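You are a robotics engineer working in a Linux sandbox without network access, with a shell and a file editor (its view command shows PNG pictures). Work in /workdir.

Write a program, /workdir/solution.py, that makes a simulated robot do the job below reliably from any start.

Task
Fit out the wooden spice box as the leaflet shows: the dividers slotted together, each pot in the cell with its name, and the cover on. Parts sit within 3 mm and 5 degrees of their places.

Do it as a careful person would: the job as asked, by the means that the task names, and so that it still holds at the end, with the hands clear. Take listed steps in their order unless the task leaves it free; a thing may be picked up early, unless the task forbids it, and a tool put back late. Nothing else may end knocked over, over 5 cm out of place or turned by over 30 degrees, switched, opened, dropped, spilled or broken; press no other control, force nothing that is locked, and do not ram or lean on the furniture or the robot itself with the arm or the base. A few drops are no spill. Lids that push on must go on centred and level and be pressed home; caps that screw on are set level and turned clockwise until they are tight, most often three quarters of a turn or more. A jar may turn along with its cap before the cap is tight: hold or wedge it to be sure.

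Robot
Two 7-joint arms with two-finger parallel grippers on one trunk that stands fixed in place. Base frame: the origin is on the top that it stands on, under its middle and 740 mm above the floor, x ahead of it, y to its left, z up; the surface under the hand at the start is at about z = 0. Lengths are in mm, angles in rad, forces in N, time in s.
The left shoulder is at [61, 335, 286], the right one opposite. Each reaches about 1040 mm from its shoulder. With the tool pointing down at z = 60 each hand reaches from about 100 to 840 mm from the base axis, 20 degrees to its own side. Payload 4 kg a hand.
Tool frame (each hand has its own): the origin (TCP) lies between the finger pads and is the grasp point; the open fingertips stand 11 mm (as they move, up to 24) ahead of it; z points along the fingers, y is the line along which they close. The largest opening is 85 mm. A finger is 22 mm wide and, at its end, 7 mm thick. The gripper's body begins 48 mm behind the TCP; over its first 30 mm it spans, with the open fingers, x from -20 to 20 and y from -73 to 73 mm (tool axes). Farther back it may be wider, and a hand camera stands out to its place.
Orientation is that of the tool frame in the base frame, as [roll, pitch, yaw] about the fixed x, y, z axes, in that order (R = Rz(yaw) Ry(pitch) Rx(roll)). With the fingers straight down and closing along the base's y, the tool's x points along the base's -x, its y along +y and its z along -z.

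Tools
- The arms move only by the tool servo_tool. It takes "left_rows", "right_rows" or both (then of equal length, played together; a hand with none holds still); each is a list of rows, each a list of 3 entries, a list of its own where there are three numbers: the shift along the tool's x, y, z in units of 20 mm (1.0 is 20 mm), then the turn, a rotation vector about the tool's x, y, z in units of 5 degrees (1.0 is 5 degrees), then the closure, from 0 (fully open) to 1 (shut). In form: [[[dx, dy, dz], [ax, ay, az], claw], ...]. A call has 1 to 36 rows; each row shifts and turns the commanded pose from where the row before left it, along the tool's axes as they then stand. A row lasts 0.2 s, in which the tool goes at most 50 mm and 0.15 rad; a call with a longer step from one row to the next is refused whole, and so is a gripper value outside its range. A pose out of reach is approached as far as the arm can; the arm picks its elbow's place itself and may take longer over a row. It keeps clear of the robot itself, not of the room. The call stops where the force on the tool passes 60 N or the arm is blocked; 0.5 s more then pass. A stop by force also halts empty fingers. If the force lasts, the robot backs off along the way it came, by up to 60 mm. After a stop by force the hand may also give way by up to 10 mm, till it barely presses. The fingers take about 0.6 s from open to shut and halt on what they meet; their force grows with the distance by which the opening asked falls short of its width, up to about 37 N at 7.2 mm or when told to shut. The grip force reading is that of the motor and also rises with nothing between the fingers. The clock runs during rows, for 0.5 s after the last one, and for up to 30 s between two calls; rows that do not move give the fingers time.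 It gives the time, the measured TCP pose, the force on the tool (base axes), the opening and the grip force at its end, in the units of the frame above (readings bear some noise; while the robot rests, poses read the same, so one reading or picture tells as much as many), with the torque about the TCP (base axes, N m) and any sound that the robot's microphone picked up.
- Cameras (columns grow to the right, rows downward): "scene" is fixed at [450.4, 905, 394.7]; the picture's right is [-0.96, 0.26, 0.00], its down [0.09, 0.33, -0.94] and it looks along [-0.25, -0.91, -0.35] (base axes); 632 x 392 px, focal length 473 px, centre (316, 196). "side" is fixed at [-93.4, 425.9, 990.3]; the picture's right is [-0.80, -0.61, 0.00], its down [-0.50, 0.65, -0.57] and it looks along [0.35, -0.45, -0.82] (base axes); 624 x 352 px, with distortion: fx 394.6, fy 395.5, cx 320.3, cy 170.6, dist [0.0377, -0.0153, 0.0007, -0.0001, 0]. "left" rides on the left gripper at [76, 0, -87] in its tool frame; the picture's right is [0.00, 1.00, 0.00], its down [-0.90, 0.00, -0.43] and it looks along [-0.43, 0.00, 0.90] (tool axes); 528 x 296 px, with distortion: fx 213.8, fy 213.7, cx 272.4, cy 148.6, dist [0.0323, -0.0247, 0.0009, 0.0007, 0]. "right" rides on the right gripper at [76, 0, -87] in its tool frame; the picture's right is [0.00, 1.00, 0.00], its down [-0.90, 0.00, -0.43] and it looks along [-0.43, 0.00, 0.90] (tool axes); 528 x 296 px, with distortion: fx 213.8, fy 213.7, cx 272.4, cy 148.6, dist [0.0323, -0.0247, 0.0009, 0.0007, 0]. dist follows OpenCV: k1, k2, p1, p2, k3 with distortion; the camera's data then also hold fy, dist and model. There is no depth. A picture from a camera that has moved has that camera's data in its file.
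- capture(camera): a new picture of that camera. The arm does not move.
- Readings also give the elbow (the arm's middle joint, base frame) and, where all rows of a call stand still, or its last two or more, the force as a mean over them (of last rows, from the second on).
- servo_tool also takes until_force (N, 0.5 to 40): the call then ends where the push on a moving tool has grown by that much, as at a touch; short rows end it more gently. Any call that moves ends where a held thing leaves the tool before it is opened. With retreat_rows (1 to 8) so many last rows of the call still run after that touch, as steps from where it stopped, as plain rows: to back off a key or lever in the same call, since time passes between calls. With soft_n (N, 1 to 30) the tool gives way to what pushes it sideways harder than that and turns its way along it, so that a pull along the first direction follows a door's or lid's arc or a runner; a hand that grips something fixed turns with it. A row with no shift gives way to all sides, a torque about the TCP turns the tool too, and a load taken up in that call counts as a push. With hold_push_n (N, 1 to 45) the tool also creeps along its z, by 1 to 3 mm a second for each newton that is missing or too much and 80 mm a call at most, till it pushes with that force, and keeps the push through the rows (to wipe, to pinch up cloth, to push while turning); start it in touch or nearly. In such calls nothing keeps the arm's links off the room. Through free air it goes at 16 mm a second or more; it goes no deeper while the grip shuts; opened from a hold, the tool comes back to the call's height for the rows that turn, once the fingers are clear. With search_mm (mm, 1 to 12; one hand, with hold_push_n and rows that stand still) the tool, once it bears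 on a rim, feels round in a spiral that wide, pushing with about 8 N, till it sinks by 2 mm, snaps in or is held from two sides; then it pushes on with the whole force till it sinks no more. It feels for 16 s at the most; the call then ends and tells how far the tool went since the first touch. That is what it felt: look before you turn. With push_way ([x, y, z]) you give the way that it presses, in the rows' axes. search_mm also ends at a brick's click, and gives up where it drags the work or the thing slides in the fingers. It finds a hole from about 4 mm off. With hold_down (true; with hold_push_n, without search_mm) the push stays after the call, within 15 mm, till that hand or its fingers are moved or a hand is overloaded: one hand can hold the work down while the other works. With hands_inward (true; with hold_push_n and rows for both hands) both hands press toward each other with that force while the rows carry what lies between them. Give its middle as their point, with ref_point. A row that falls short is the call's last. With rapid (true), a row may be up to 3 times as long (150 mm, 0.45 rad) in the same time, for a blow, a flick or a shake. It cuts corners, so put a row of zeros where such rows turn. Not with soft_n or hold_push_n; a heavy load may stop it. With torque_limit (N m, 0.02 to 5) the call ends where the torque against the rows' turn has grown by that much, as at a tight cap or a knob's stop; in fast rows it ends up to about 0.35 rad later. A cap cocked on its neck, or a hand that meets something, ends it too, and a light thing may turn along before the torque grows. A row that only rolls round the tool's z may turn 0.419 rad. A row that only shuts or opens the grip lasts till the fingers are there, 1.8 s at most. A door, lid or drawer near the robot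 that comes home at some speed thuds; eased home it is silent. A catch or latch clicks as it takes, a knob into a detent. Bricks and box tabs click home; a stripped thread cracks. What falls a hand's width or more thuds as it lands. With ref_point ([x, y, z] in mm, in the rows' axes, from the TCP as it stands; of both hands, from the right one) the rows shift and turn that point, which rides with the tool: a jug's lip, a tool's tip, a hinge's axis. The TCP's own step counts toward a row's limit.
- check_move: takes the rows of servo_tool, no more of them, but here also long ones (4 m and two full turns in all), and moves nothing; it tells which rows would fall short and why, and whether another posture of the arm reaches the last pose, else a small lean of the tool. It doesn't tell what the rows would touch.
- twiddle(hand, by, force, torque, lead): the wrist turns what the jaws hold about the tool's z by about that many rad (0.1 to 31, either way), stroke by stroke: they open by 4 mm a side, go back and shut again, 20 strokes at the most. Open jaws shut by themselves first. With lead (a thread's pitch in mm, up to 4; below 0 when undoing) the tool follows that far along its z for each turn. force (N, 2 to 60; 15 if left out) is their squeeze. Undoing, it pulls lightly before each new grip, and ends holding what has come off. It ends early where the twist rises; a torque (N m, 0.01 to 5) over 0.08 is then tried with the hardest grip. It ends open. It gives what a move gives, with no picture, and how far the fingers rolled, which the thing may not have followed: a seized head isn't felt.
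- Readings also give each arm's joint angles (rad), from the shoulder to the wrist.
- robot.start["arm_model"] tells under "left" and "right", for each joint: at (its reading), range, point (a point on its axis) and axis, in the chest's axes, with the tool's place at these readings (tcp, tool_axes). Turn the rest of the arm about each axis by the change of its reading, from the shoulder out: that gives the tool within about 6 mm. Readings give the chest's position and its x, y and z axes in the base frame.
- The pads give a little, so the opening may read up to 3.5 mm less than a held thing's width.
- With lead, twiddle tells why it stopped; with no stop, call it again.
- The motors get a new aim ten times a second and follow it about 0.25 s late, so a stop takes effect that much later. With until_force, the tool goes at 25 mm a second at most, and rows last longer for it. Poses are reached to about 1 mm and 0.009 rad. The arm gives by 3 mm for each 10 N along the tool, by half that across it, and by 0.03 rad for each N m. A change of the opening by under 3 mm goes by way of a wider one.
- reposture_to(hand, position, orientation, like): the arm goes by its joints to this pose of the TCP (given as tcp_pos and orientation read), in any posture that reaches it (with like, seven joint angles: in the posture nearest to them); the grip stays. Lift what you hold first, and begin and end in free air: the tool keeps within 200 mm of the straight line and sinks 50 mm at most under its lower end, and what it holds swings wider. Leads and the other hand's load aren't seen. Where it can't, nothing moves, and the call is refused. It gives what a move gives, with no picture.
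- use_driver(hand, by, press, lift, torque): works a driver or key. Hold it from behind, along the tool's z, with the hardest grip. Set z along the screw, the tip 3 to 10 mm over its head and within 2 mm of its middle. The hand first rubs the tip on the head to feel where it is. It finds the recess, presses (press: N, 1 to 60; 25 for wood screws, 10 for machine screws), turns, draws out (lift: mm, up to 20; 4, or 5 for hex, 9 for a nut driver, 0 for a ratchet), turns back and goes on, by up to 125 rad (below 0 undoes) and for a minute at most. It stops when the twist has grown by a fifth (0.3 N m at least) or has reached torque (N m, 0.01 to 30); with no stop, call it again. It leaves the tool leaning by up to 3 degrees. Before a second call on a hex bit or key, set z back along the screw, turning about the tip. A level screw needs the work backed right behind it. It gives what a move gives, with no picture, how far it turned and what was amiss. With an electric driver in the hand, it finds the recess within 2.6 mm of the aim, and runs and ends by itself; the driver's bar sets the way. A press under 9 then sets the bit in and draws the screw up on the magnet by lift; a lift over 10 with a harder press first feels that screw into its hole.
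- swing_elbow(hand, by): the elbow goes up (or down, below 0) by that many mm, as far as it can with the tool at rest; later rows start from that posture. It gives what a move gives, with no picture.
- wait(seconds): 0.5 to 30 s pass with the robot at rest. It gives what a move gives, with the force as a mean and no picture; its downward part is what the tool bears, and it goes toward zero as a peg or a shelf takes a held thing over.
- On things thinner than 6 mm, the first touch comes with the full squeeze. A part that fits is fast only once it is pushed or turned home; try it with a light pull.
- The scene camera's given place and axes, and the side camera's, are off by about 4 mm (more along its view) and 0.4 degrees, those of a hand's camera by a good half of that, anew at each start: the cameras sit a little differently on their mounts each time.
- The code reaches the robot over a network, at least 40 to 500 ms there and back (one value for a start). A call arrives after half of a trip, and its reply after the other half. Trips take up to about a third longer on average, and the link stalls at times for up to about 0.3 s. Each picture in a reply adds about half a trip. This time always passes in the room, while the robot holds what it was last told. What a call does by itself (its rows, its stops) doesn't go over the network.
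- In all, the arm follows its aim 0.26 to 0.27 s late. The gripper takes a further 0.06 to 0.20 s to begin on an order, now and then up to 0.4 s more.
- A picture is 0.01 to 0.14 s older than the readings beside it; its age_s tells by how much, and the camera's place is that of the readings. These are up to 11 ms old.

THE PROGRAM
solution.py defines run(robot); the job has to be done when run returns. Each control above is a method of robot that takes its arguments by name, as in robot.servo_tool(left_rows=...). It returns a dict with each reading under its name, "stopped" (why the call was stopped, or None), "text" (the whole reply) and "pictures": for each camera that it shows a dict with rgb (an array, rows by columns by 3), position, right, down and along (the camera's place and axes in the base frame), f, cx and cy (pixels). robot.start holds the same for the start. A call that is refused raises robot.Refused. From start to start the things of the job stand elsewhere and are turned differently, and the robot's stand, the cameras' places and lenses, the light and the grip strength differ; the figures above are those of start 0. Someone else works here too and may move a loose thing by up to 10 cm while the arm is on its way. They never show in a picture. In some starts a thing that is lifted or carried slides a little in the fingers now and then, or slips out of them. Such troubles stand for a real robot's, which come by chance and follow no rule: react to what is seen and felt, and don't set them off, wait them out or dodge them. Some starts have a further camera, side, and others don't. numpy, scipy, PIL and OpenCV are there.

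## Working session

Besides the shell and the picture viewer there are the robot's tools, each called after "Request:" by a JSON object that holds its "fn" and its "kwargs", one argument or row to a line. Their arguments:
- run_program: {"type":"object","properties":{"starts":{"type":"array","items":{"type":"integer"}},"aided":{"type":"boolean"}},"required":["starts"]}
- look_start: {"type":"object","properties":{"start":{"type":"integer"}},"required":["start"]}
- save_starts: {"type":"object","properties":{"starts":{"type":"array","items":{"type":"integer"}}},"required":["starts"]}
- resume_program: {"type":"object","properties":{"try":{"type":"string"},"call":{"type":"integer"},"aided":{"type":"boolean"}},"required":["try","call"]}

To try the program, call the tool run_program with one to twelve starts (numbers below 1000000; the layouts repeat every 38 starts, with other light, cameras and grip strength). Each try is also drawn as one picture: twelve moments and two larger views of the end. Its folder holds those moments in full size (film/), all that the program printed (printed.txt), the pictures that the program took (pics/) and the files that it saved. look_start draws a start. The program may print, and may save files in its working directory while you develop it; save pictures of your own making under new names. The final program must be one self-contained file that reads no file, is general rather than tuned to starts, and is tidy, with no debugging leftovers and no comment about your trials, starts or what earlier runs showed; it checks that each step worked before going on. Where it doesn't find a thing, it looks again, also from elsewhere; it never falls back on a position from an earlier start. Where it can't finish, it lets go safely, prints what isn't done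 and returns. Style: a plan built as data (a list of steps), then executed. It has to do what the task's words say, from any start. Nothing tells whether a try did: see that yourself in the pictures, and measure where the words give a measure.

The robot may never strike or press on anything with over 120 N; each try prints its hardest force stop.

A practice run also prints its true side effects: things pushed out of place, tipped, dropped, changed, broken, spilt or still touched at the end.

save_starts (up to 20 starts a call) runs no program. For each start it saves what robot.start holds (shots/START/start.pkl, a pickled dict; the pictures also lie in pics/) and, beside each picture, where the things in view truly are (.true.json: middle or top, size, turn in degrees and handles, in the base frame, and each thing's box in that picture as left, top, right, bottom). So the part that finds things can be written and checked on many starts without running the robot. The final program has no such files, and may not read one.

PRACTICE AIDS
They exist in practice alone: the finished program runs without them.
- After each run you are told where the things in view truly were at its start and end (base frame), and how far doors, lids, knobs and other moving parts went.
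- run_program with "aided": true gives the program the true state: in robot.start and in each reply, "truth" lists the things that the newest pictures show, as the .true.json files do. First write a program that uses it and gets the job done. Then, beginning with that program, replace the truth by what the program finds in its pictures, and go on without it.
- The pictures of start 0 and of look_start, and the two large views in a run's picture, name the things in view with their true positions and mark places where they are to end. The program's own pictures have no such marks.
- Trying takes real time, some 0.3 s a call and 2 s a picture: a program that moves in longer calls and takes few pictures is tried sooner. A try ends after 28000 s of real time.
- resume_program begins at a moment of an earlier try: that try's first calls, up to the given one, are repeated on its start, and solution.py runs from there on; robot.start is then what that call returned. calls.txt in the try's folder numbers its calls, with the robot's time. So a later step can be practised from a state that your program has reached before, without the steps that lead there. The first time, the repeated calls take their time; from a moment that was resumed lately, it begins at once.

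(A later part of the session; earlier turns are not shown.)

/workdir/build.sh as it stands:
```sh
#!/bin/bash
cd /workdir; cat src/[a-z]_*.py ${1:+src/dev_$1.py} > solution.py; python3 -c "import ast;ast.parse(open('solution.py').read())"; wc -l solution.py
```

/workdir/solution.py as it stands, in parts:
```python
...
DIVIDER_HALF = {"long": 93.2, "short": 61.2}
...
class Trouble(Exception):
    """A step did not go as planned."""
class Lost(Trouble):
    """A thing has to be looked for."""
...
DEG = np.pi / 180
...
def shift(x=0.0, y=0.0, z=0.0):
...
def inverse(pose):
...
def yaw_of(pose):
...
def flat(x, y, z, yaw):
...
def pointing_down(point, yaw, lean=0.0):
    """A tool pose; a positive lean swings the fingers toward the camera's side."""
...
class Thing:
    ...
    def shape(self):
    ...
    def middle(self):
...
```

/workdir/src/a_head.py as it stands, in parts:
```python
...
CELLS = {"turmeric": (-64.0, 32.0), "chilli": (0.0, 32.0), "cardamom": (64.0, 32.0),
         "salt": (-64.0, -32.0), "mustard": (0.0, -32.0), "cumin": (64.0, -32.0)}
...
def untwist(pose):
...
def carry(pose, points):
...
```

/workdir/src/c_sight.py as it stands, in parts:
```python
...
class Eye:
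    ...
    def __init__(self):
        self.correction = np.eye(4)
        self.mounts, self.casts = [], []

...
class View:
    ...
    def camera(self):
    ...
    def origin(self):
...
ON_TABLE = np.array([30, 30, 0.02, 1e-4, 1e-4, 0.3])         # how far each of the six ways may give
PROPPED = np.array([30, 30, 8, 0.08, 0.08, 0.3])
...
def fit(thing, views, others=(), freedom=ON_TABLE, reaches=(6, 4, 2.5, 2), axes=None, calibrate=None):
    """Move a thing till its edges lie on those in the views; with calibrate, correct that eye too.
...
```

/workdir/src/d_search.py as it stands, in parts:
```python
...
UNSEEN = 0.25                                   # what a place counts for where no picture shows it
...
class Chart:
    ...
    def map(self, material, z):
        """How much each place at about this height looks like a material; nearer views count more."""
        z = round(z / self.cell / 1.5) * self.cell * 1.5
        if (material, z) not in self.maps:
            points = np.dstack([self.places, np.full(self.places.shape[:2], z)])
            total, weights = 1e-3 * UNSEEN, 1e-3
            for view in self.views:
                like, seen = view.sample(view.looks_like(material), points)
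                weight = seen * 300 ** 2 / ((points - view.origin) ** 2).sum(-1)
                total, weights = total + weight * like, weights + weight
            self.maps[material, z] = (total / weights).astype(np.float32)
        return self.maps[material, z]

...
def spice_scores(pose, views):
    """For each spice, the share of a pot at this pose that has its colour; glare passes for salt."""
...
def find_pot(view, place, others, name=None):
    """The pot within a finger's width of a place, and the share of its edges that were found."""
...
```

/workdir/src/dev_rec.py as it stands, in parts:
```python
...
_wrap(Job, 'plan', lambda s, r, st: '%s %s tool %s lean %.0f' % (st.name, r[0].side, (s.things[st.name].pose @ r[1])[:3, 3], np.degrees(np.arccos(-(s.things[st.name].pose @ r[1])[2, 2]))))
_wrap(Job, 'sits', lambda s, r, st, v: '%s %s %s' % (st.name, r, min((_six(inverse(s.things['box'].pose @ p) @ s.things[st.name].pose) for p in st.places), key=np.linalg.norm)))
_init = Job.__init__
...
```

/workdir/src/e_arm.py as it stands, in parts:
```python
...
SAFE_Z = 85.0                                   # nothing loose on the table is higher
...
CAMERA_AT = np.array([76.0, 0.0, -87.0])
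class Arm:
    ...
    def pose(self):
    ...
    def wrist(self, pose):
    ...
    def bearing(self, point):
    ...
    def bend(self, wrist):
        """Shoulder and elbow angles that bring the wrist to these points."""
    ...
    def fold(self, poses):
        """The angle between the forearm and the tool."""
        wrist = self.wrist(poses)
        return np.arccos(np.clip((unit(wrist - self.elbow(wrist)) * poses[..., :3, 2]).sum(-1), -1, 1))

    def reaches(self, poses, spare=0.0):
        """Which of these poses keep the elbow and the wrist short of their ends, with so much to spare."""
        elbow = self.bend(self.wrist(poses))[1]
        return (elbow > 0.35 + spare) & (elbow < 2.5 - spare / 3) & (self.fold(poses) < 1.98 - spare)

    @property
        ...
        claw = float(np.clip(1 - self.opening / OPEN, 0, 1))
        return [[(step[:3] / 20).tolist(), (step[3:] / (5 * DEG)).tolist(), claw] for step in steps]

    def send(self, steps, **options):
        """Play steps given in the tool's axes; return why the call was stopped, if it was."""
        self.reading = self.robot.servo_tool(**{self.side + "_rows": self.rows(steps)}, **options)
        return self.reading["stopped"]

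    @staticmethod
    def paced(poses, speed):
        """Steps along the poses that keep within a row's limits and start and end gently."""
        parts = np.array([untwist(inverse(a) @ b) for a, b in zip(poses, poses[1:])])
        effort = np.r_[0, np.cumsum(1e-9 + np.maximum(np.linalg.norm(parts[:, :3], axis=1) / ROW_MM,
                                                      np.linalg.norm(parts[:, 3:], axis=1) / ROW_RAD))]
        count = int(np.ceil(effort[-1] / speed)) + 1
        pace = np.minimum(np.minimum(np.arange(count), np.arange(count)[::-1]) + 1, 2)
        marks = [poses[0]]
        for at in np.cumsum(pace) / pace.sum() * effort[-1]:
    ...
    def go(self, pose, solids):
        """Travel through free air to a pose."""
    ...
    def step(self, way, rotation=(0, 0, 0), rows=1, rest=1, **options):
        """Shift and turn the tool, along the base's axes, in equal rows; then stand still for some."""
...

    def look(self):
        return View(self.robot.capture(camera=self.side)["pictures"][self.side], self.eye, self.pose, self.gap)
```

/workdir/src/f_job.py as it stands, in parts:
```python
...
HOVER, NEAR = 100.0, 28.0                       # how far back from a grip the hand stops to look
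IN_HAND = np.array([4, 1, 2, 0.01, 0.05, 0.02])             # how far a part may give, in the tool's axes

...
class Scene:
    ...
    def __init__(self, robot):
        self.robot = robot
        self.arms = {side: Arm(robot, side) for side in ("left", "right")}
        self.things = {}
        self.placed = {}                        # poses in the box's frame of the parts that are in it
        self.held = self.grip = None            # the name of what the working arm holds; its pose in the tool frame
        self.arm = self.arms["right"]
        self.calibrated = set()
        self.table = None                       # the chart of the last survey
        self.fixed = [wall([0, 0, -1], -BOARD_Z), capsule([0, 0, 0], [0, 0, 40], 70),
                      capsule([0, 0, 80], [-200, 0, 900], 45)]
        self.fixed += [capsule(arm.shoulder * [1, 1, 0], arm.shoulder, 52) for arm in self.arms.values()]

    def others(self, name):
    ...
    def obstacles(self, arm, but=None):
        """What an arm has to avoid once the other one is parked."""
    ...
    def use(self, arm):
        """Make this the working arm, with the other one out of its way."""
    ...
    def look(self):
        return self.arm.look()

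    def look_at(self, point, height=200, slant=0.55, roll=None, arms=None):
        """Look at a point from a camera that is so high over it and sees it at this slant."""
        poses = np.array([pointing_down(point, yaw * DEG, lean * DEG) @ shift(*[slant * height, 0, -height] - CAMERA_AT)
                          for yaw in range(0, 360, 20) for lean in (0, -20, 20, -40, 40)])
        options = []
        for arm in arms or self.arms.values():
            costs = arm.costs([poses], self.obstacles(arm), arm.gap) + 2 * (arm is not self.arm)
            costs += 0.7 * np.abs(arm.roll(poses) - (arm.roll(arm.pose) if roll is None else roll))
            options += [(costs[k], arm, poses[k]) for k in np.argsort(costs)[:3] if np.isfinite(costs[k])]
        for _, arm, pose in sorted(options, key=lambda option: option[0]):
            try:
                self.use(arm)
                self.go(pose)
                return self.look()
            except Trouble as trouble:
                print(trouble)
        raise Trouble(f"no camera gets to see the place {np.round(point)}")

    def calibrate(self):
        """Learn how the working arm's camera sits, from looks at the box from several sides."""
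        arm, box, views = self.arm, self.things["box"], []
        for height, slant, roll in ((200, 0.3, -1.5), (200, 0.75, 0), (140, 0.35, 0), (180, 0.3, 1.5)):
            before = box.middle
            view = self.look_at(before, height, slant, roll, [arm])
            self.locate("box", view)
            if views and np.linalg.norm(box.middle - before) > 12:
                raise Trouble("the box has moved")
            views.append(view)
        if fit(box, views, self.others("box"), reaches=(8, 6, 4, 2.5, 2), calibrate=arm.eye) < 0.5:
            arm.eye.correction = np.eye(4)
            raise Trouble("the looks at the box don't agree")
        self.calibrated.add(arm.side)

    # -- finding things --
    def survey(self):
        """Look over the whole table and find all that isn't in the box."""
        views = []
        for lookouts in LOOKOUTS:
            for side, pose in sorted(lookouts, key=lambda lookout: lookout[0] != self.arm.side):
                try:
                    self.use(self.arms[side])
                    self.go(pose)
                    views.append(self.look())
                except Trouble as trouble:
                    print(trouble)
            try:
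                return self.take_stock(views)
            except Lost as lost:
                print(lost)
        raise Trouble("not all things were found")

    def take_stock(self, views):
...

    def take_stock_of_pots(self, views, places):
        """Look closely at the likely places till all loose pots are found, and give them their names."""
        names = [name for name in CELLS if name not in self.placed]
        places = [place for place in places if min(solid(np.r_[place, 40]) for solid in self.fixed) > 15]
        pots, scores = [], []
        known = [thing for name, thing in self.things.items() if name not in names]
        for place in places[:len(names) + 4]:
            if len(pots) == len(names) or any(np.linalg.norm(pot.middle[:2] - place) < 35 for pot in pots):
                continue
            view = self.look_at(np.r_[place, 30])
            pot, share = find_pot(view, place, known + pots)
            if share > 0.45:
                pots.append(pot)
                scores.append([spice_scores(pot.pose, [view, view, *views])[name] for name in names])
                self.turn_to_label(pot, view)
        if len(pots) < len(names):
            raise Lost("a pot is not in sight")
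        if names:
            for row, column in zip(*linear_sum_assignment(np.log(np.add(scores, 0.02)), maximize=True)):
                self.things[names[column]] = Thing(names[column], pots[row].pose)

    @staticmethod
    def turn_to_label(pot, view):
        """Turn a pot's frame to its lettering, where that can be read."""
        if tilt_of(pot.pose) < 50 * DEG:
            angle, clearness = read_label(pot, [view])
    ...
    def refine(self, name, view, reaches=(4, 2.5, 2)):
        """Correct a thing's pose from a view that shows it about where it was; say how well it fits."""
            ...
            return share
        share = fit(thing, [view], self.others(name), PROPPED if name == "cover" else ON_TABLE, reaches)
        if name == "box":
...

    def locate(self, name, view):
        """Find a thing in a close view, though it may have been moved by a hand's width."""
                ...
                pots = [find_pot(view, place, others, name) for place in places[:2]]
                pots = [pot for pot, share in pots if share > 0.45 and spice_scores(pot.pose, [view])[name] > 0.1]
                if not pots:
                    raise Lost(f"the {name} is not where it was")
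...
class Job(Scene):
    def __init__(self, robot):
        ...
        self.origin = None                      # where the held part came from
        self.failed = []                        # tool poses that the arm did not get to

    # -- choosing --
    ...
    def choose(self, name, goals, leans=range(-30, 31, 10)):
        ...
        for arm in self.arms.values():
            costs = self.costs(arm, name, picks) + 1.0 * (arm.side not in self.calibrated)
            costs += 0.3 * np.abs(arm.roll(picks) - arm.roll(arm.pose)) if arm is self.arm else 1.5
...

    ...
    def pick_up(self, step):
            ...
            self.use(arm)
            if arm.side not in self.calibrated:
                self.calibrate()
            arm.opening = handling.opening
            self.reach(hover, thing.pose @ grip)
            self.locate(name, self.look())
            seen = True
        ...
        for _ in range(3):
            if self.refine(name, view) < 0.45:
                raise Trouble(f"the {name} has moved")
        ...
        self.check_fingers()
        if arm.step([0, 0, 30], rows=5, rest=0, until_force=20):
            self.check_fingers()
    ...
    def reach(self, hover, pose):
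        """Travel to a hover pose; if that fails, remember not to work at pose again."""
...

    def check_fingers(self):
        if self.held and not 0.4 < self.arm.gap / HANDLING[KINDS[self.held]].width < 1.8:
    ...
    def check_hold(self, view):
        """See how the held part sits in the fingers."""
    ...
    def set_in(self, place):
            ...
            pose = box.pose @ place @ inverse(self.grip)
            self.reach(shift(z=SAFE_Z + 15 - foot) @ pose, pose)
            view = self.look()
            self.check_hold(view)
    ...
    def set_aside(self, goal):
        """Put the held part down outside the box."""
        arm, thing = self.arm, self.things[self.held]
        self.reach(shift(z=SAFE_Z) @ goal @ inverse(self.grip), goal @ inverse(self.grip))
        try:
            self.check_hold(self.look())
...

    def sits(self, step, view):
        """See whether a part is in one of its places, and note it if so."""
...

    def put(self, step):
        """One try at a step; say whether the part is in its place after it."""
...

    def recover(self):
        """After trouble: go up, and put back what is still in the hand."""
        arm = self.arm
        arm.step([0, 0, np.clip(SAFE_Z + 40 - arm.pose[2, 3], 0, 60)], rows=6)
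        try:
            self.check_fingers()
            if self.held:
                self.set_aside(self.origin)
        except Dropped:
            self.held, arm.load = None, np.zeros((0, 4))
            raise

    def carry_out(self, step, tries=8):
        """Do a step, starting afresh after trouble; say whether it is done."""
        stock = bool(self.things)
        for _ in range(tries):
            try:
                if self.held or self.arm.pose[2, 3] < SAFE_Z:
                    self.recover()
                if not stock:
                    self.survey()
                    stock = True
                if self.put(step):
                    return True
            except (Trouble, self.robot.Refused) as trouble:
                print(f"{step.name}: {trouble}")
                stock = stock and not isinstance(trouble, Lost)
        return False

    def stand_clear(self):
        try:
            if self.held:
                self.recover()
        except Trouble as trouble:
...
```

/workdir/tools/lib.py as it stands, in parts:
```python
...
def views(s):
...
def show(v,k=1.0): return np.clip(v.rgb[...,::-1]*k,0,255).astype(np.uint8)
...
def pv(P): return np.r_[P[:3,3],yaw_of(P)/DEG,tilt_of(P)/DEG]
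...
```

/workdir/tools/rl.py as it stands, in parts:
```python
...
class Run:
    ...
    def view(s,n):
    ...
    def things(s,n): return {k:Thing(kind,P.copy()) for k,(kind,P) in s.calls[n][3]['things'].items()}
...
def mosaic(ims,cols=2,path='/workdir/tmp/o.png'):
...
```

View /workdir/tmp/o.png

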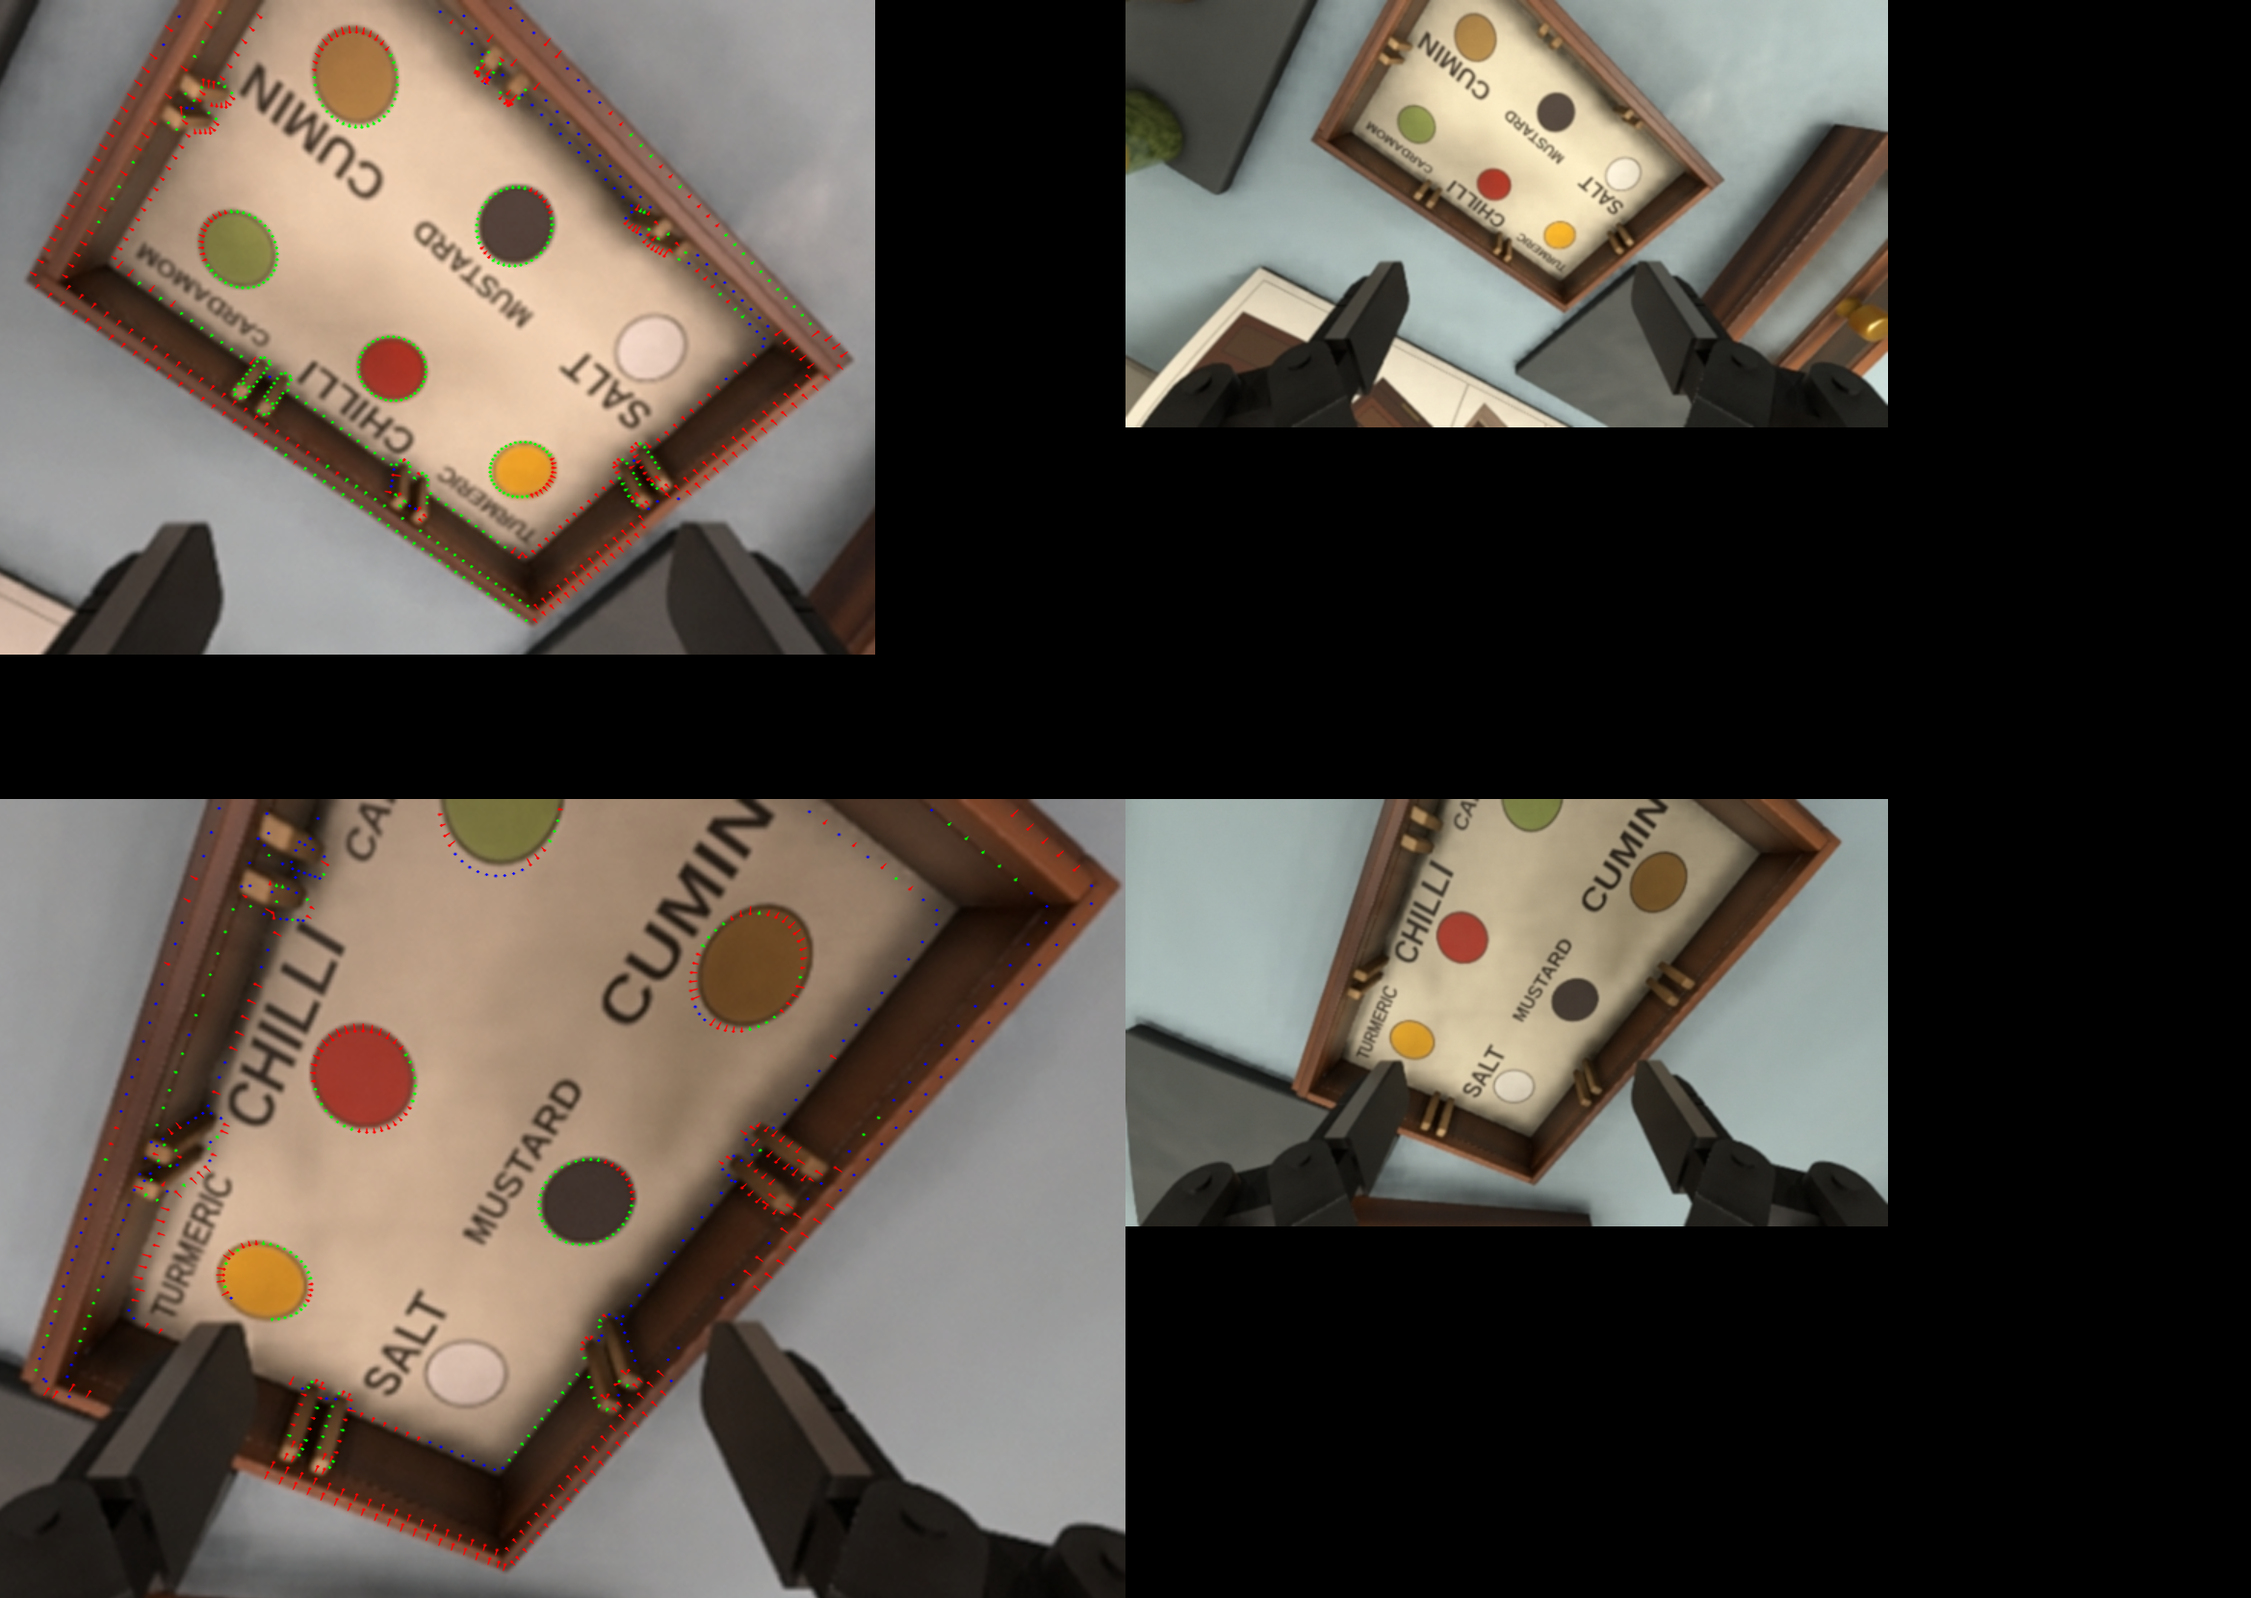

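```bash
cd /workdir/tools; python3 -W ignore - <<'E'
from rl import *
R=Run('011_start7'); ims=[]
T=R.things(190); known=[t for n,t in T.items() if n not in CELLS]
for n,name in zip((190,192,194,196,198,200),('turmeric','mustard','cumin','cardamom','salt','chilli')):
    v=R.view(n); pot,share=find_pot(v,T[name].pose[:2,3],known); print(n,name,pot.kind,pv(pot.pose),share)
for n in (172,175,177):
    v=R.view(n); T=R.things(n); b=T['box']; o=[t for k,t in T.items() if k!='box']
    print(fit(b,[v],o,PROPPED),pv(b.pose))
print(R.calls[118][2]['text'][:900]); print(R.calls[119][2]['text'][:500])
E
grep -n "PIC" ../runs/011_start7/trace.txt | wc -l
```

```text
190 turmeric cumin [ 467.69 -304.59   12.     89.94    0.  ] 0.4423076923076923
192 mustard mustard [ 495.9  -569.08   -0.      0.      0.  ] 0.5420560747663551
194 cumin salt [ 417.61 -379.76   13.59    0.12    4.92] 0.3076923076923077
196 cardamom salt [ 289.27 -344.77    2.61    0.02    4.07] 0.375
198 salt salt [ 370.96 -513.15   12.   -135.04    0.  ] 0.6796116504854369
200 chilli chilli [ 558.37 -338.58   -0.      0.      0.  ] 0.6226415094339622
0.8502994011976048 [ 383.76 -127.53   -3.09  153.39    0.27]
0.8328267477203647 [ 381.73 -131.03   -3.26  153.34    0.11]
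0.8686708860759493 [ 381.97 -130.85   -2.73  153.46    0.06]
clock: 223.7
left_tcp_pos: [366.5, 331.7, 77.2]
left_orientation: [-3.142, -0.002, -1.574]
left_ft_force: [-1.1, 0.6, 1.0]
left_wrist_torque: [-0.03, 0.0, 0.01]
left_finger_gap: 0.0
left_grasp_force: 20.1
left_joint angles: [-0.351, 0.464, -0.443, 2.265, 0.419, 0.489, 1.148]
left_elbow: [234.0, 399.3, 664.7]
right_tcp_pos: [347.7, -524.3, 429.7]
right_orientation: [-3.14, -0.005, -1.571]
right_ft_force: [0.2, 0.5, -0.5]
right_wrist_torque: [0.0, -0.01, -0.04]
right_finger_gap: 85.0
right_grasp_force: 0.2
right_joint angles: [-0.639, 0.082, -0.049, 1.381, 0.007, 1.677, -0.979]
right_elbow: [84.2, -354.6, 706.0]
left joints allow a turn about the tool's z of: [2.793, -5.934]
chest position: [0.0, 0.2, 285.7]
chest axes: [[1.0, 0.0, 0.0], [0.0, 1.0, 0.0], [0.0, 0.0, 1.0]]
clock: 224.5
left_tcp_pos: [366.7, 331.7, 77.2]
left_orientation: [-3.142, -0.002, -1.574]
left_ft_force: [-0.1, 0.0, 0.4]
left_wrist_torque: [-0.01, 0.03, 0.0]
left_finger_gap: 0.0
left_grasp_force: 20.1
left_joint angles: [-0.354, 0.466, -0.445, 2.264, 0.419, 0.489, 1.15]
left_elbow: [234.0, 399.3, 664.7]
right_tcp_pos: [347.6, -524.3, 429.7]
right_orientation: [-3.14, -0.005, -1.571]
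right_ft_force: [0.0, 0.0, 0.2]
right_wrist_torque: [0.03, 0.03, -0.01]
right_finger_gap: 85.0
right_grasp_for
123
```

```bash
cd /workdir/tools; python3 -W ignore - <<'E'
from rl import *
R=Run('011_start7'); ims=[]
T=R.things(172); b=T['box']; o=[t for k,t in T.items() if k!='box']
vs=[R.view(n) for n in (172,175,177)]; e=vs[0].eye
print(fit(b,vs,o,reaches=(8,6,4,2.5,2),calibrate=e),untwist(e.correction)); C=e.correction
T=R.things(190); known=[t for n,t in T.items() if n not in CELLS]
for ns in ((190,192,194,196,198,200),(131,133,135,137,139,141)):
 for n in ns:
    v=R.view(n); e.correction=C
    c=v.origin+(v.origin[2]-30)*np.array(v.camera[:3,:3]@[0,0,1])*0
    name=min(CELLS,key=lambda k:np.linalg.norm(T[k].pose[:2,3]-carry(v.tool,[76-110,0,113])[:2]))
    pot,share=find_pot(v,T[name].pose[:2,3],known); s=spice_scores(pot.pose,[v]); print(n,name,pot.kind,pv(pot.pose),'%.2f'%share,np.array(list(s.values())))
    if n>150: ims.append(show(v))
mosaic(ims)
E
```

```text
0.8553971486761711 [ 1.49 -1.3  -3.67 -0.    0.   -0.  ]
190 turmeric salt [ 467.48 -305.61   12.      0.      0.  ] 0.52 [0.07 0.   0.   0.19 0.   0.01]
192 mustard mustard [ 495.05 -569.99   -0.      0.      0.  ] 0.62 [0.   0.01 0.   0.26 0.39 0.01]
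194 cumin salt [ 417.08 -382.17   15.84    0.13    5.37] 0.31 [0.   0.   0.   0.24 0.   0.  ]
196 cardamom salt [ 289.08 -347.83    5.35    0.01    4.13] 0.36 [0.   0.   0.   0.24 0.   0.  ]
198 salt salt [ 370.14 -514.36   12.      0.      0.  ] 0.75 [0.  0.  0.  0.3 0.  0. ]
200 chilli chilli [ 557.85 -340.73   -0.      0.      0.  ] 0.68 [0.   0.29 0.   0.13 0.   0.  ]
131 turmeric turmeric [ 467.36 -305.33   12.     -0.      0.  ] 0.73 [0.42 0.   0.   0.11 0.   0.03]
133 mustard mustard [ 495.52 -569.04    0.      0.      0.  ] 0.88 [0.   0.01 0.01 0.27 0.41 0.02]
135 cumin cumin [ 417.47 -381.73   12.      0.      0.  ] 0.77 [0.01 0.01 0.   0.15 0.   0.27]
137 cardamom cardamom [ 288.25 -345.3    -0.    135.2     0.  ] 0.85 [0.01 0.   0.48 0.12 0.   0.  ]
139 salt salt [ 370.51 -514.21   12.     -0.      0.  ] 0.99 [0.   0.   0.   0.36 0.   0.  ]
141 chilli chilli [ 557.   -341.41   -0.      0.      0.  ] 0.76 [0.   0.48 0.   0.11 0.   0.  ]
```

View /workdir/tmp/o.png

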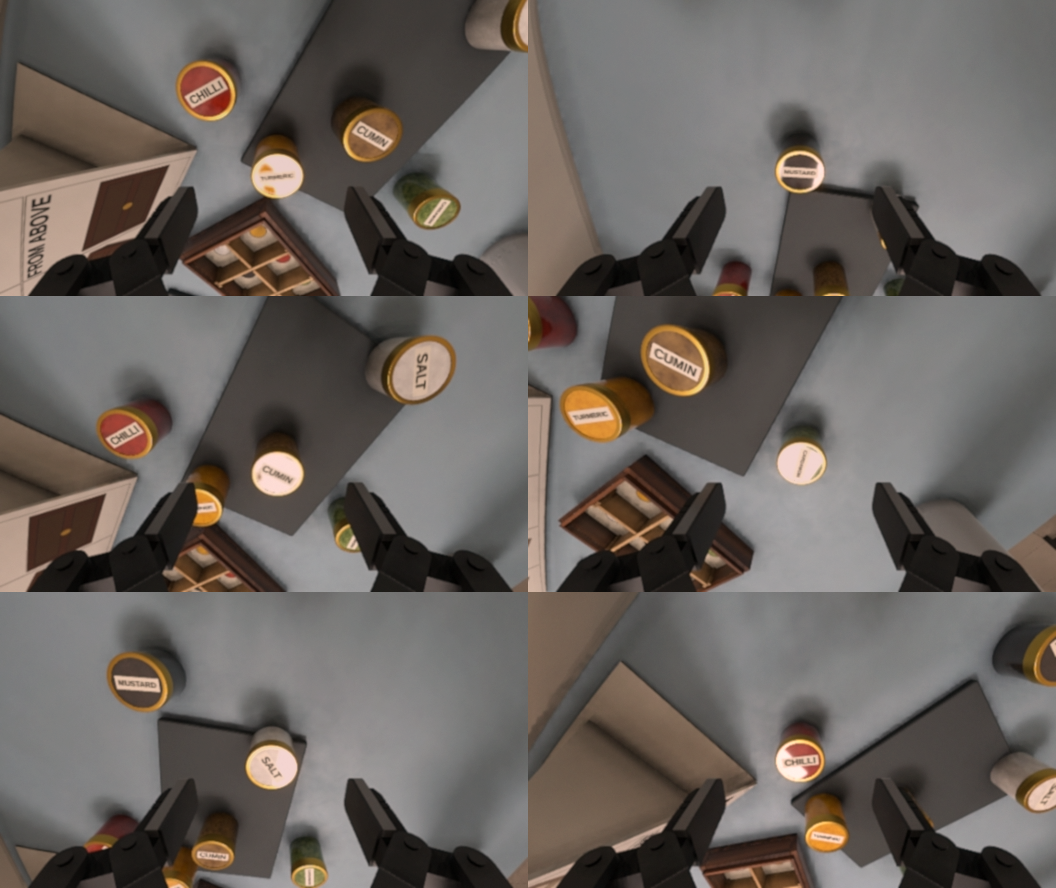

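```bash
cd /workdir/tools; python3 -W ignore - <<'E'
from rl import *
R=Run('011_start7'); ims=[]
for n in (190,194,196,198,139,28):
    v=R.view(n); m=v.raw.min(-1); print(n,[(t,(m>=t).sum()) for t in (200,220,235,245,250)], v.raw.reshape(-1,3).max(0), np.median(v.raw.reshape(-1,3),0))
    ims.append(cv2.resize(v.raw[110:230,200:360,::-1],None,fx=3,fy=3,interpolation=cv2.INTER_NEAREST))
v=R.view(194); print(v.raw[160,255:305:3])
mosaic(ims,3)
for s in STARTS:
    vs,T=views(s); print(s,[int((v.raw.min(-1)>=235).sum()) for v in vs])
E
```

```text
190 [(200, np.int64(1875)), (220, np.int64(1080)), (235, np.int64(819)), (245, np.int64(665)), (250, np.int64(561))] [255 255 255] [104. 103.  92.]
194 [(200, np.int64(1280)), (220, np.int64(978)), (235, np.int64(685)), (245, np.int64(0)), (250, np.int64(0))] [250 246 243] [105. 110. 104.]
196 [(200, np.int64(1899)), (220, np.int64(1311)), (235, np.int64(1004)), (245, np.int64(825)), (250, np.int64(700))] [255 255 255] [119. 130. 126.]
198 [(200, np.int64(1680)), (220, np.int64(1089)), (235, np.int64(550)), (245, np.int64(473)), (250, np.int64(401))] [255 255 255] [128. 146. 148.]
139 [(200, np.int64(39)), (220, np.int64(0)), (235, np.int64(0)), (245, np.int64(0)), (250, np.int64(0))] [241 236 201] [115. 131. 133.]
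28 [(200, np.int64(200)), (220, np.int64(0)), (235, np.int64(0)), (245, np.int64(0)), (250, np.int64(0))] [248 230 217] [107. 106.  96.]
[[ 69  62  47]
 [ 73  59  30]
 [142 128  96]
 [232 225 203]
 [248 244 233]
 [246 244 238]
 [247 244 240]
 [248 246 240]
 [248 245 239]
 [247 244 234]
 [244 239 217]
 [244 236 201]
 [212 203 153]
 [111  96  52]
 [ 67  56  33]
 [ 68  65  58]
 [ 70  71  68]]
1 [296, 757, 1092, 236, 127, 400, 0, 154, 208, 0, 26, 35, 237, 0, 0, 289, 34, 0, 1310, 666, 0, 0]
3 [92, 534, 420, 57, 0, 0, 0, 38, 0, 0, 71, 0, 63, 0, 1, 0, 39, 14, 1283, 1502, 0, 0]
4 [365, 0, 0, 1867, 154, 0, 0, 0, 3048, 3233, 0, 15, 0, 92, 3155, 76, 91, 1297, 0, 0, 0]
6 [45, 0, 0, 0, 0, 0, 0, 0, 0, 0, 0, 45, 0, 0, 0, 0, 8, 54, 665, 567, 0, 0]
8 [449, 57, 32, 215, 0, 2119, 141, 6963, 7, 109, 599, 0, 6749, 150, 189, 0, 172, 61, 1421, 1304, 0, 0]
12 [95, 373, 448, 4, 0, 149, 0, 6, 29, 0, 0, 0, 27, 3, 45, 0, 0, 0, 726, 22, 0, 0]
13 [2393, 27428, 8097, 13149, 2125, 9121, 7694, 283, 3508, 657, 12651, 9518, 2741, 1696, 1941, 545, 28, 476, 5126, 9209, 1, 4]
19 [429, 109, 5532, 1299, 128, 8, 106, 177, 14, 105, 916, 432, 3, 54, 0, 121, 0, 0, 222, 7955, 0, 415]
27 [595, 228, 0, 0, 0, 33, 2, 677, 11, 19, 0, 480, 37, 553, 80, 58, 47, 16, 0, 200, 0, 0]
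30 [6, 0, 0, 452, 0, 335, 32, 0, 163, 6, 47, 297, 13, 95, 321, 0, 0, 207, 1328, 1287, 0, 0]
```

View /workdir/tmp/o.png

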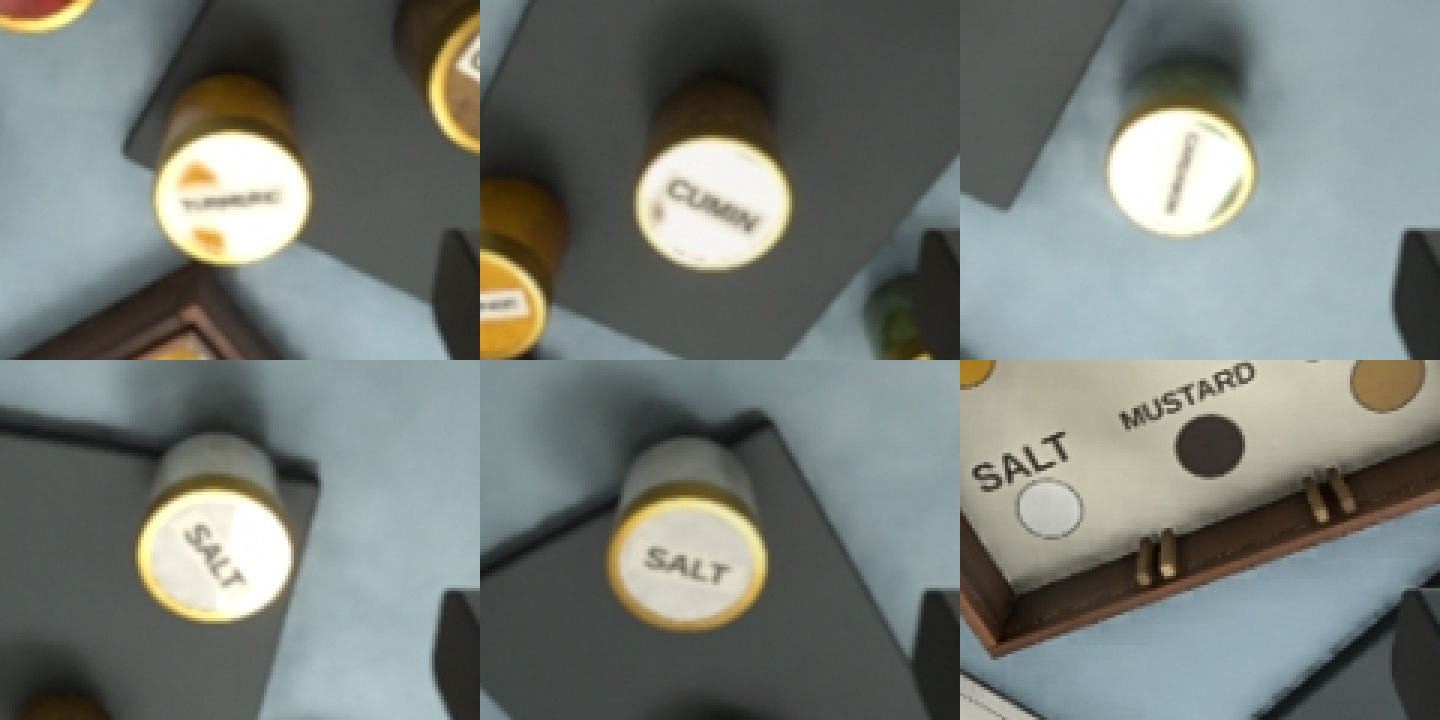

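```bash
cd /workdir && cat > tools/ed.py <<'E'
"""edit helper: rep(file, old, new) / between(file, start, end, new)"""
def rep(f,old,new,n=1):
    p='/workdir/src/'+f; s=open(p).read(); assert s.count(old)>=1,('missing',old); assert n is None or s.count(old)==n,('count',s.count(old),old)
    open(p,'w').write(s.replace(old,new))
def between(f,start,end,new):
    p='/workdir/src/'+f; s=open(p).read(); assert s.count(start)==1,('start',s.count(start),start); i=s.index(start); j=s.index(end,i+1) if end else len(s)
    open(p,'w').write(s[:i]+new+s[j:])
E
mkdir -p hist && cp -r src hist/v1 && cd tools && python3 - <<'E'
from ed import *
rep('c_sight.py','''        self.correction = np.eye(4)
        self.mounts''','''        self.correction, self.calibrated = np.eye(4), False
        self.mounts''')
rep('d_search.py','total, weights = 1e-3 * UNSEEN, 1e-3','total, weights = np.full(points.shape[:2], 1e-3 * UNSEEN), 1e-3')
rep('e_arm.py','''        elbow = self.bend(self.wrist(poses))[1]
        return (elbow > 0.35 + spare) & (elbow < 2.5 - spare / 3) & (self.fold(poses) < 1.98 - spare)
''','''        wrist = self.wrist(poses)
        elbow = self.bend(wrist)[1]
        return ((elbow > 0.35 + spare) & (elbow < 2.5 - spare / 3) & (self.fold(poses) < 1.98 - spare)
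                & (np.abs(self.bearing(wrist)) < 2.0 - spare))
''')
f='f_job.py'
rep(f,'''        self.calibrated = set()
''','')
rep(f,"1.0 * (arm.side not in self.calibrated)","1.0 * (not arm.eye.calibrated)")
between(f,'    def look(self):','    # -- finding things --','''    def look_at(self, point, height=200, slant=0.55, roll=None, arms=None):
        """Look at a point from a camera that is so high over it and sees it at this slant."""
        poses = np.array([pointing_down(point, yaw * DEG, lean * DEG) @ shift(*[slant * height, 0, -height] - CAMERA_AT)
                          for yaw in range(0, 360, 20) for lean in (0, -20, 20, -40, 40)])
        options = []
        for arm in arms or self.arms.values():
            costs = arm.costs([poses], self.obstacles(arm), arm.gap) + 2 * (arm is not self.arm)
            costs += 0.7 * np.abs(arm.roll(poses) - (arm.roll(arm.pose) if roll is None else roll))
            options += [(costs[k], arm, poses[k]) for k in np.argsort(costs)[:3] if np.isfinite(costs[k])]
        for _, arm, pose in sorted(options, key=lambda option: option[0]):
            self.use(arm)
            if arms is None:
                self.calibrate()
            try:
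                self.go(pose)
                return arm.look()
            except Trouble as trouble:
                print(trouble)
        raise Trouble(f"no camera gets to see the place {np.round(point)}")

    def look_again(self, point, height=200):
        """Look at a point from another side than the working hand's camera does now."""
        roll = self.arm.roll(self.arm.pose)
        return self.look_at(point, height, roll=roll - np.copysign(0.85, roll), arms=[self.arm])

    def calibrate(self):
        """Learn how the working arm's camera sits, from looks at the box from several sides."""
        arm, box, views = self.arm, self.things["box"], []
        if arm.eye.calibrated:
            return
        way = np.sign(arm.roll(arm.pose)) or 1.0
        for height, slant, roll in ((200, 0.3, 1.5), (200, 0.75, 0), (140, 0.35, 0), (180, 0.3, -1.5)):
            before = box.middle
            views.append(self.look_at(before, height, slant, way * roll, [arm]))
            self.locate("box", views[-1])
            box.pose = flat(*box.pose[:2, 3], 0, yaw_of(box.pose))
            if len(views) > 1 and np.linalg.norm(box.middle - before) > 14:
                raise Trouble("the box has moved")
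        if fit(box, views, self.others("box"), reaches=(10, 7, 4, 2.5, 2), calibrate=arm.eye) < 0.5:
            arm.eye.correction = np.eye(4)
            raise Trouble("the looks at the box don't agree")
        arm.eye.calibrated = True

''')
between(f,'    def take_stock_of_pots(','    @staticmethod\n    def turn_to_label','''    def take_stock_of_pots(self, views, places):
        """Look closely at the likely places till all loose pots are found, and give them their names."""
        names = [name for name in CELLS if name not in self.placed]
        known = [thing for name, thing in self.things.items() if name not in names]
        places = [place for place in places if min(solid(np.r_[place, 40]) for solid in self.fixed) > 15]
        pots, close = [], []
        for place in places[:len(names) + 3]:
            if len(pots) == len(names) or any(np.linalg.norm(pot.middle[:2] - place) < 35 for pot in pots):
                continue
            close.append(self.look_at(np.r_[place, 30]))
            found = [(*find_pot(close[-1], place, known + pots), close[-1])]
            if found[0][1] < 0.6:
                close.append(self.look_again(np.r_[place, 30]))
                found.append((*find_pot(close[-1], place, known + pots), close[-1]))
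            pot, share, pot.view = max(found, key=lambda entry: entry[1])
            if share > 0.42:
                pots.append(pot)
        if len(pots) < len(names):
            raise Lost("a pot is not in sight")
        scores = [[spice_scores(pot.pose, views + close)[name] for name in names] for pot in pots]
        for row, column in zip(*linear_sum_assignment(np.log(np.reshape(scores, (len(pots),) * 2) + 0.02), True)):
            self.things[names[column]] = Thing(names[column], pots[row].pose)
            self.turn_to_label(self.things[names[column]], pots[row].view)

''')
rep(f,'''        share = fit(thing, [view], self.others(name), PROPPED if name == "cover" else ON_TABLE, reaches)''',
'''        level = name != "cover" and view.eye.calibrated
        share = fit(thing, [view], self.others(name), ON_TABLE if level else PROPPED, reaches)''')
rep(f,'''                pots = [pot for pot, share in pots if share > 0.45 and spice_scores(pot.pose, [view])[name] > 0.1]
''','''                pots = [pot for pot, share in pots if share > 0.3 and np.linalg.norm(pot.middle - thing.middle) < 12
                        or share > 0.45 and spice_scores(pot.pose, [view])[name] > 0.1]
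''')
rep(f,'''            if arm.side not in self.calibrated:
                self.calibrate()
''','''            self.calibrate()
''')
rep(f,'self.look()','arm.look()',None)
rep(f,'self.check_hold(arm.look())','self.check_hold(arm.look())')
rep(f,'close.append(self.look_at','close.append(self.look_at')
rep(f,'views.append(arm.look())','views.append(self.arm.look())')
rep(f,'''            if self.refine(name, view) < 0.45:''','''            if self.refine(name, view) < 0.3:''')
rep(f,'''            self.reach(hover, thing.pose @ grip)
''','''            self.tried = thing.pose @ grip
            self.go(hover)
''')
between(f,'''        if arm.step([0, 0, 30], rows=5''','    def check_fingers','''        stopped = arm.step([0, 0, 30], rows=5, rest=0, until_force=20)
        self.check_fingers()
        if stopped:
            raise Trouble(f"the {name} doesn't come up freely")
        return goal

''')
rep(f,'''            self.reach(shift(z=SAFE_Z + 15 - foot) @ pose, pose)
''','''            self.tried = pose
            self.go(shift(z=SAFE_Z + 15 - foot) @ pose)
''')
rep(f,'''        self.reach(shift(z=SAFE_Z) @ goal @ inverse(self.grip), goal @ inverse(self.grip))
''','''        self.go(shift(z=SAFE_Z) @ goal @ inverse(self.grip))
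''')
rep(f,'''        self.failed = []                        # tool poses that the arm did not get to
''','''        self.tried, self.failed = None, []      # the tool pose being worked at; those at which trouble came up
''')
between(f,'    def sits(self','    def put(self','''    def sits(self, step):
        """See whether a part is in one of its places, and note it if so."""
        name, thing, box = step.name, self.things[step.name], self.things["box"]
        place = min(step.places, key=lambda place: np.abs(box.pose @ place - thing.pose)[:3, :3].sum())
        for again in (thing.kind in DIVIDER_HALF, True):
            view = self.look_again(thing.middle, 170) if again else self.arm.look()
            self.locate("box", view)
            if thing.kind in DIVIDER_HALF:
                thing.pose = box.pose @ place
                share = fit(thing, [view], self.others(name), IN_GUIDES, axes=thing.pose)
            else:
                share = self.refine(name, view, (6, 4, 2.5, 2))
            if name in CELLS:
                self.turn_to_label(thing, view)
            off = inverse(box.pose @ place) @ thing.pose
            if (share > 0.4 and np.linalg.norm(off[:3, 3]) < 2 and abs(yaw_of(off)) < 3.5 * DEG
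                    and np.abs(carry(off, [thing.shape.low * [1, 1, 0], thing.shape.high * [1, 1, 0]])[:, 2]).max() < 2.5):
                self.placed[name] = place @ off if name in CELLS else place
                return True
        return False

''')
rep(f,'return self.sits(step, arm.look())','return self.sits(step)')
rep(f,'''IN_HAND =''','''IN_GUIDES = np.array([0.1, 0.2, 8, 0.003, 0.08, 0.002])     # how far a slotted divider may give, in its own axes
IN_HAND =''')
between(f,'    def recover(self):','    def stand_clear','''    def recover(self):
        """After trouble: go up, and put back what is still in the hand."""
        arm = self.arm
        arm.step([0, 0, 0], rest=0)
        arm.step([0, 0, np.clip(SAFE_Z + 40 - arm.pose[2, 3], 0, 60)], rows=6)
        try:
            self.check_fingers()
            if self.held:
                self.set_aside(self.origin)
        except Dropped as dropped:
            print(dropped)
            self.things[self.held].pose = self.origin
            self.held, arm.load = None, np.zeros((0, 4))

    def carry_out(self, step, tries=8):
        """Do a step, starting afresh after trouble; say whether it is done."""
        for attempt in range(tries):
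            try:
                if self.held or self.arm.pose[2, 3] < SAFE_Z:
                    self.recover()
                if not self.surveyed:
                    self.survey()
                if self.put(step):
                    return True
            except (Trouble, self.robot.Refused) as trouble:
                print(f"{step.name}: {trouble}")
                if self.tried is not None and not isinstance(trouble, Dropped):
                    self.failed.append(self.tried)
                if type(trouble) is Lost or attempt % 3 == 2:
                    self.surveyed = False
        return False

''')
rep(f,'''        self.table = None                       # the chart of the last survey
''','''        self.table = None                       # the chart of the last survey
        self.surveyed = False
''')
rep(f,'''                return self.take_stock(views)
''','''                self.take_stock(views)
                self.surveyed = True
                return
''')
rep('dev_rec.py',"lambda s, r, st, v: '%s %s %s'","lambda s, r, st: '%s %s %s'")
E
cd ..; ./build.sh rec; grep -n "arm.look()" src/f_job.py; python3 -m pyflakes solution.py 2>&1 | head
```

```text
1721 solution.py
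126:                return arm.look()
163:                    views.append(self.arm.look())
364:            self.locate(name, arm.look())
369:        view = arm.look()
379:            view = arm.look()
419:            view = arm.look()
458:            view = arm.look()
482:            self.check_hold(arm.look())
505:            view = self.look_again(thing.middle, 170) if again else self.arm.look()
python3.13: No module named pyflakes
```

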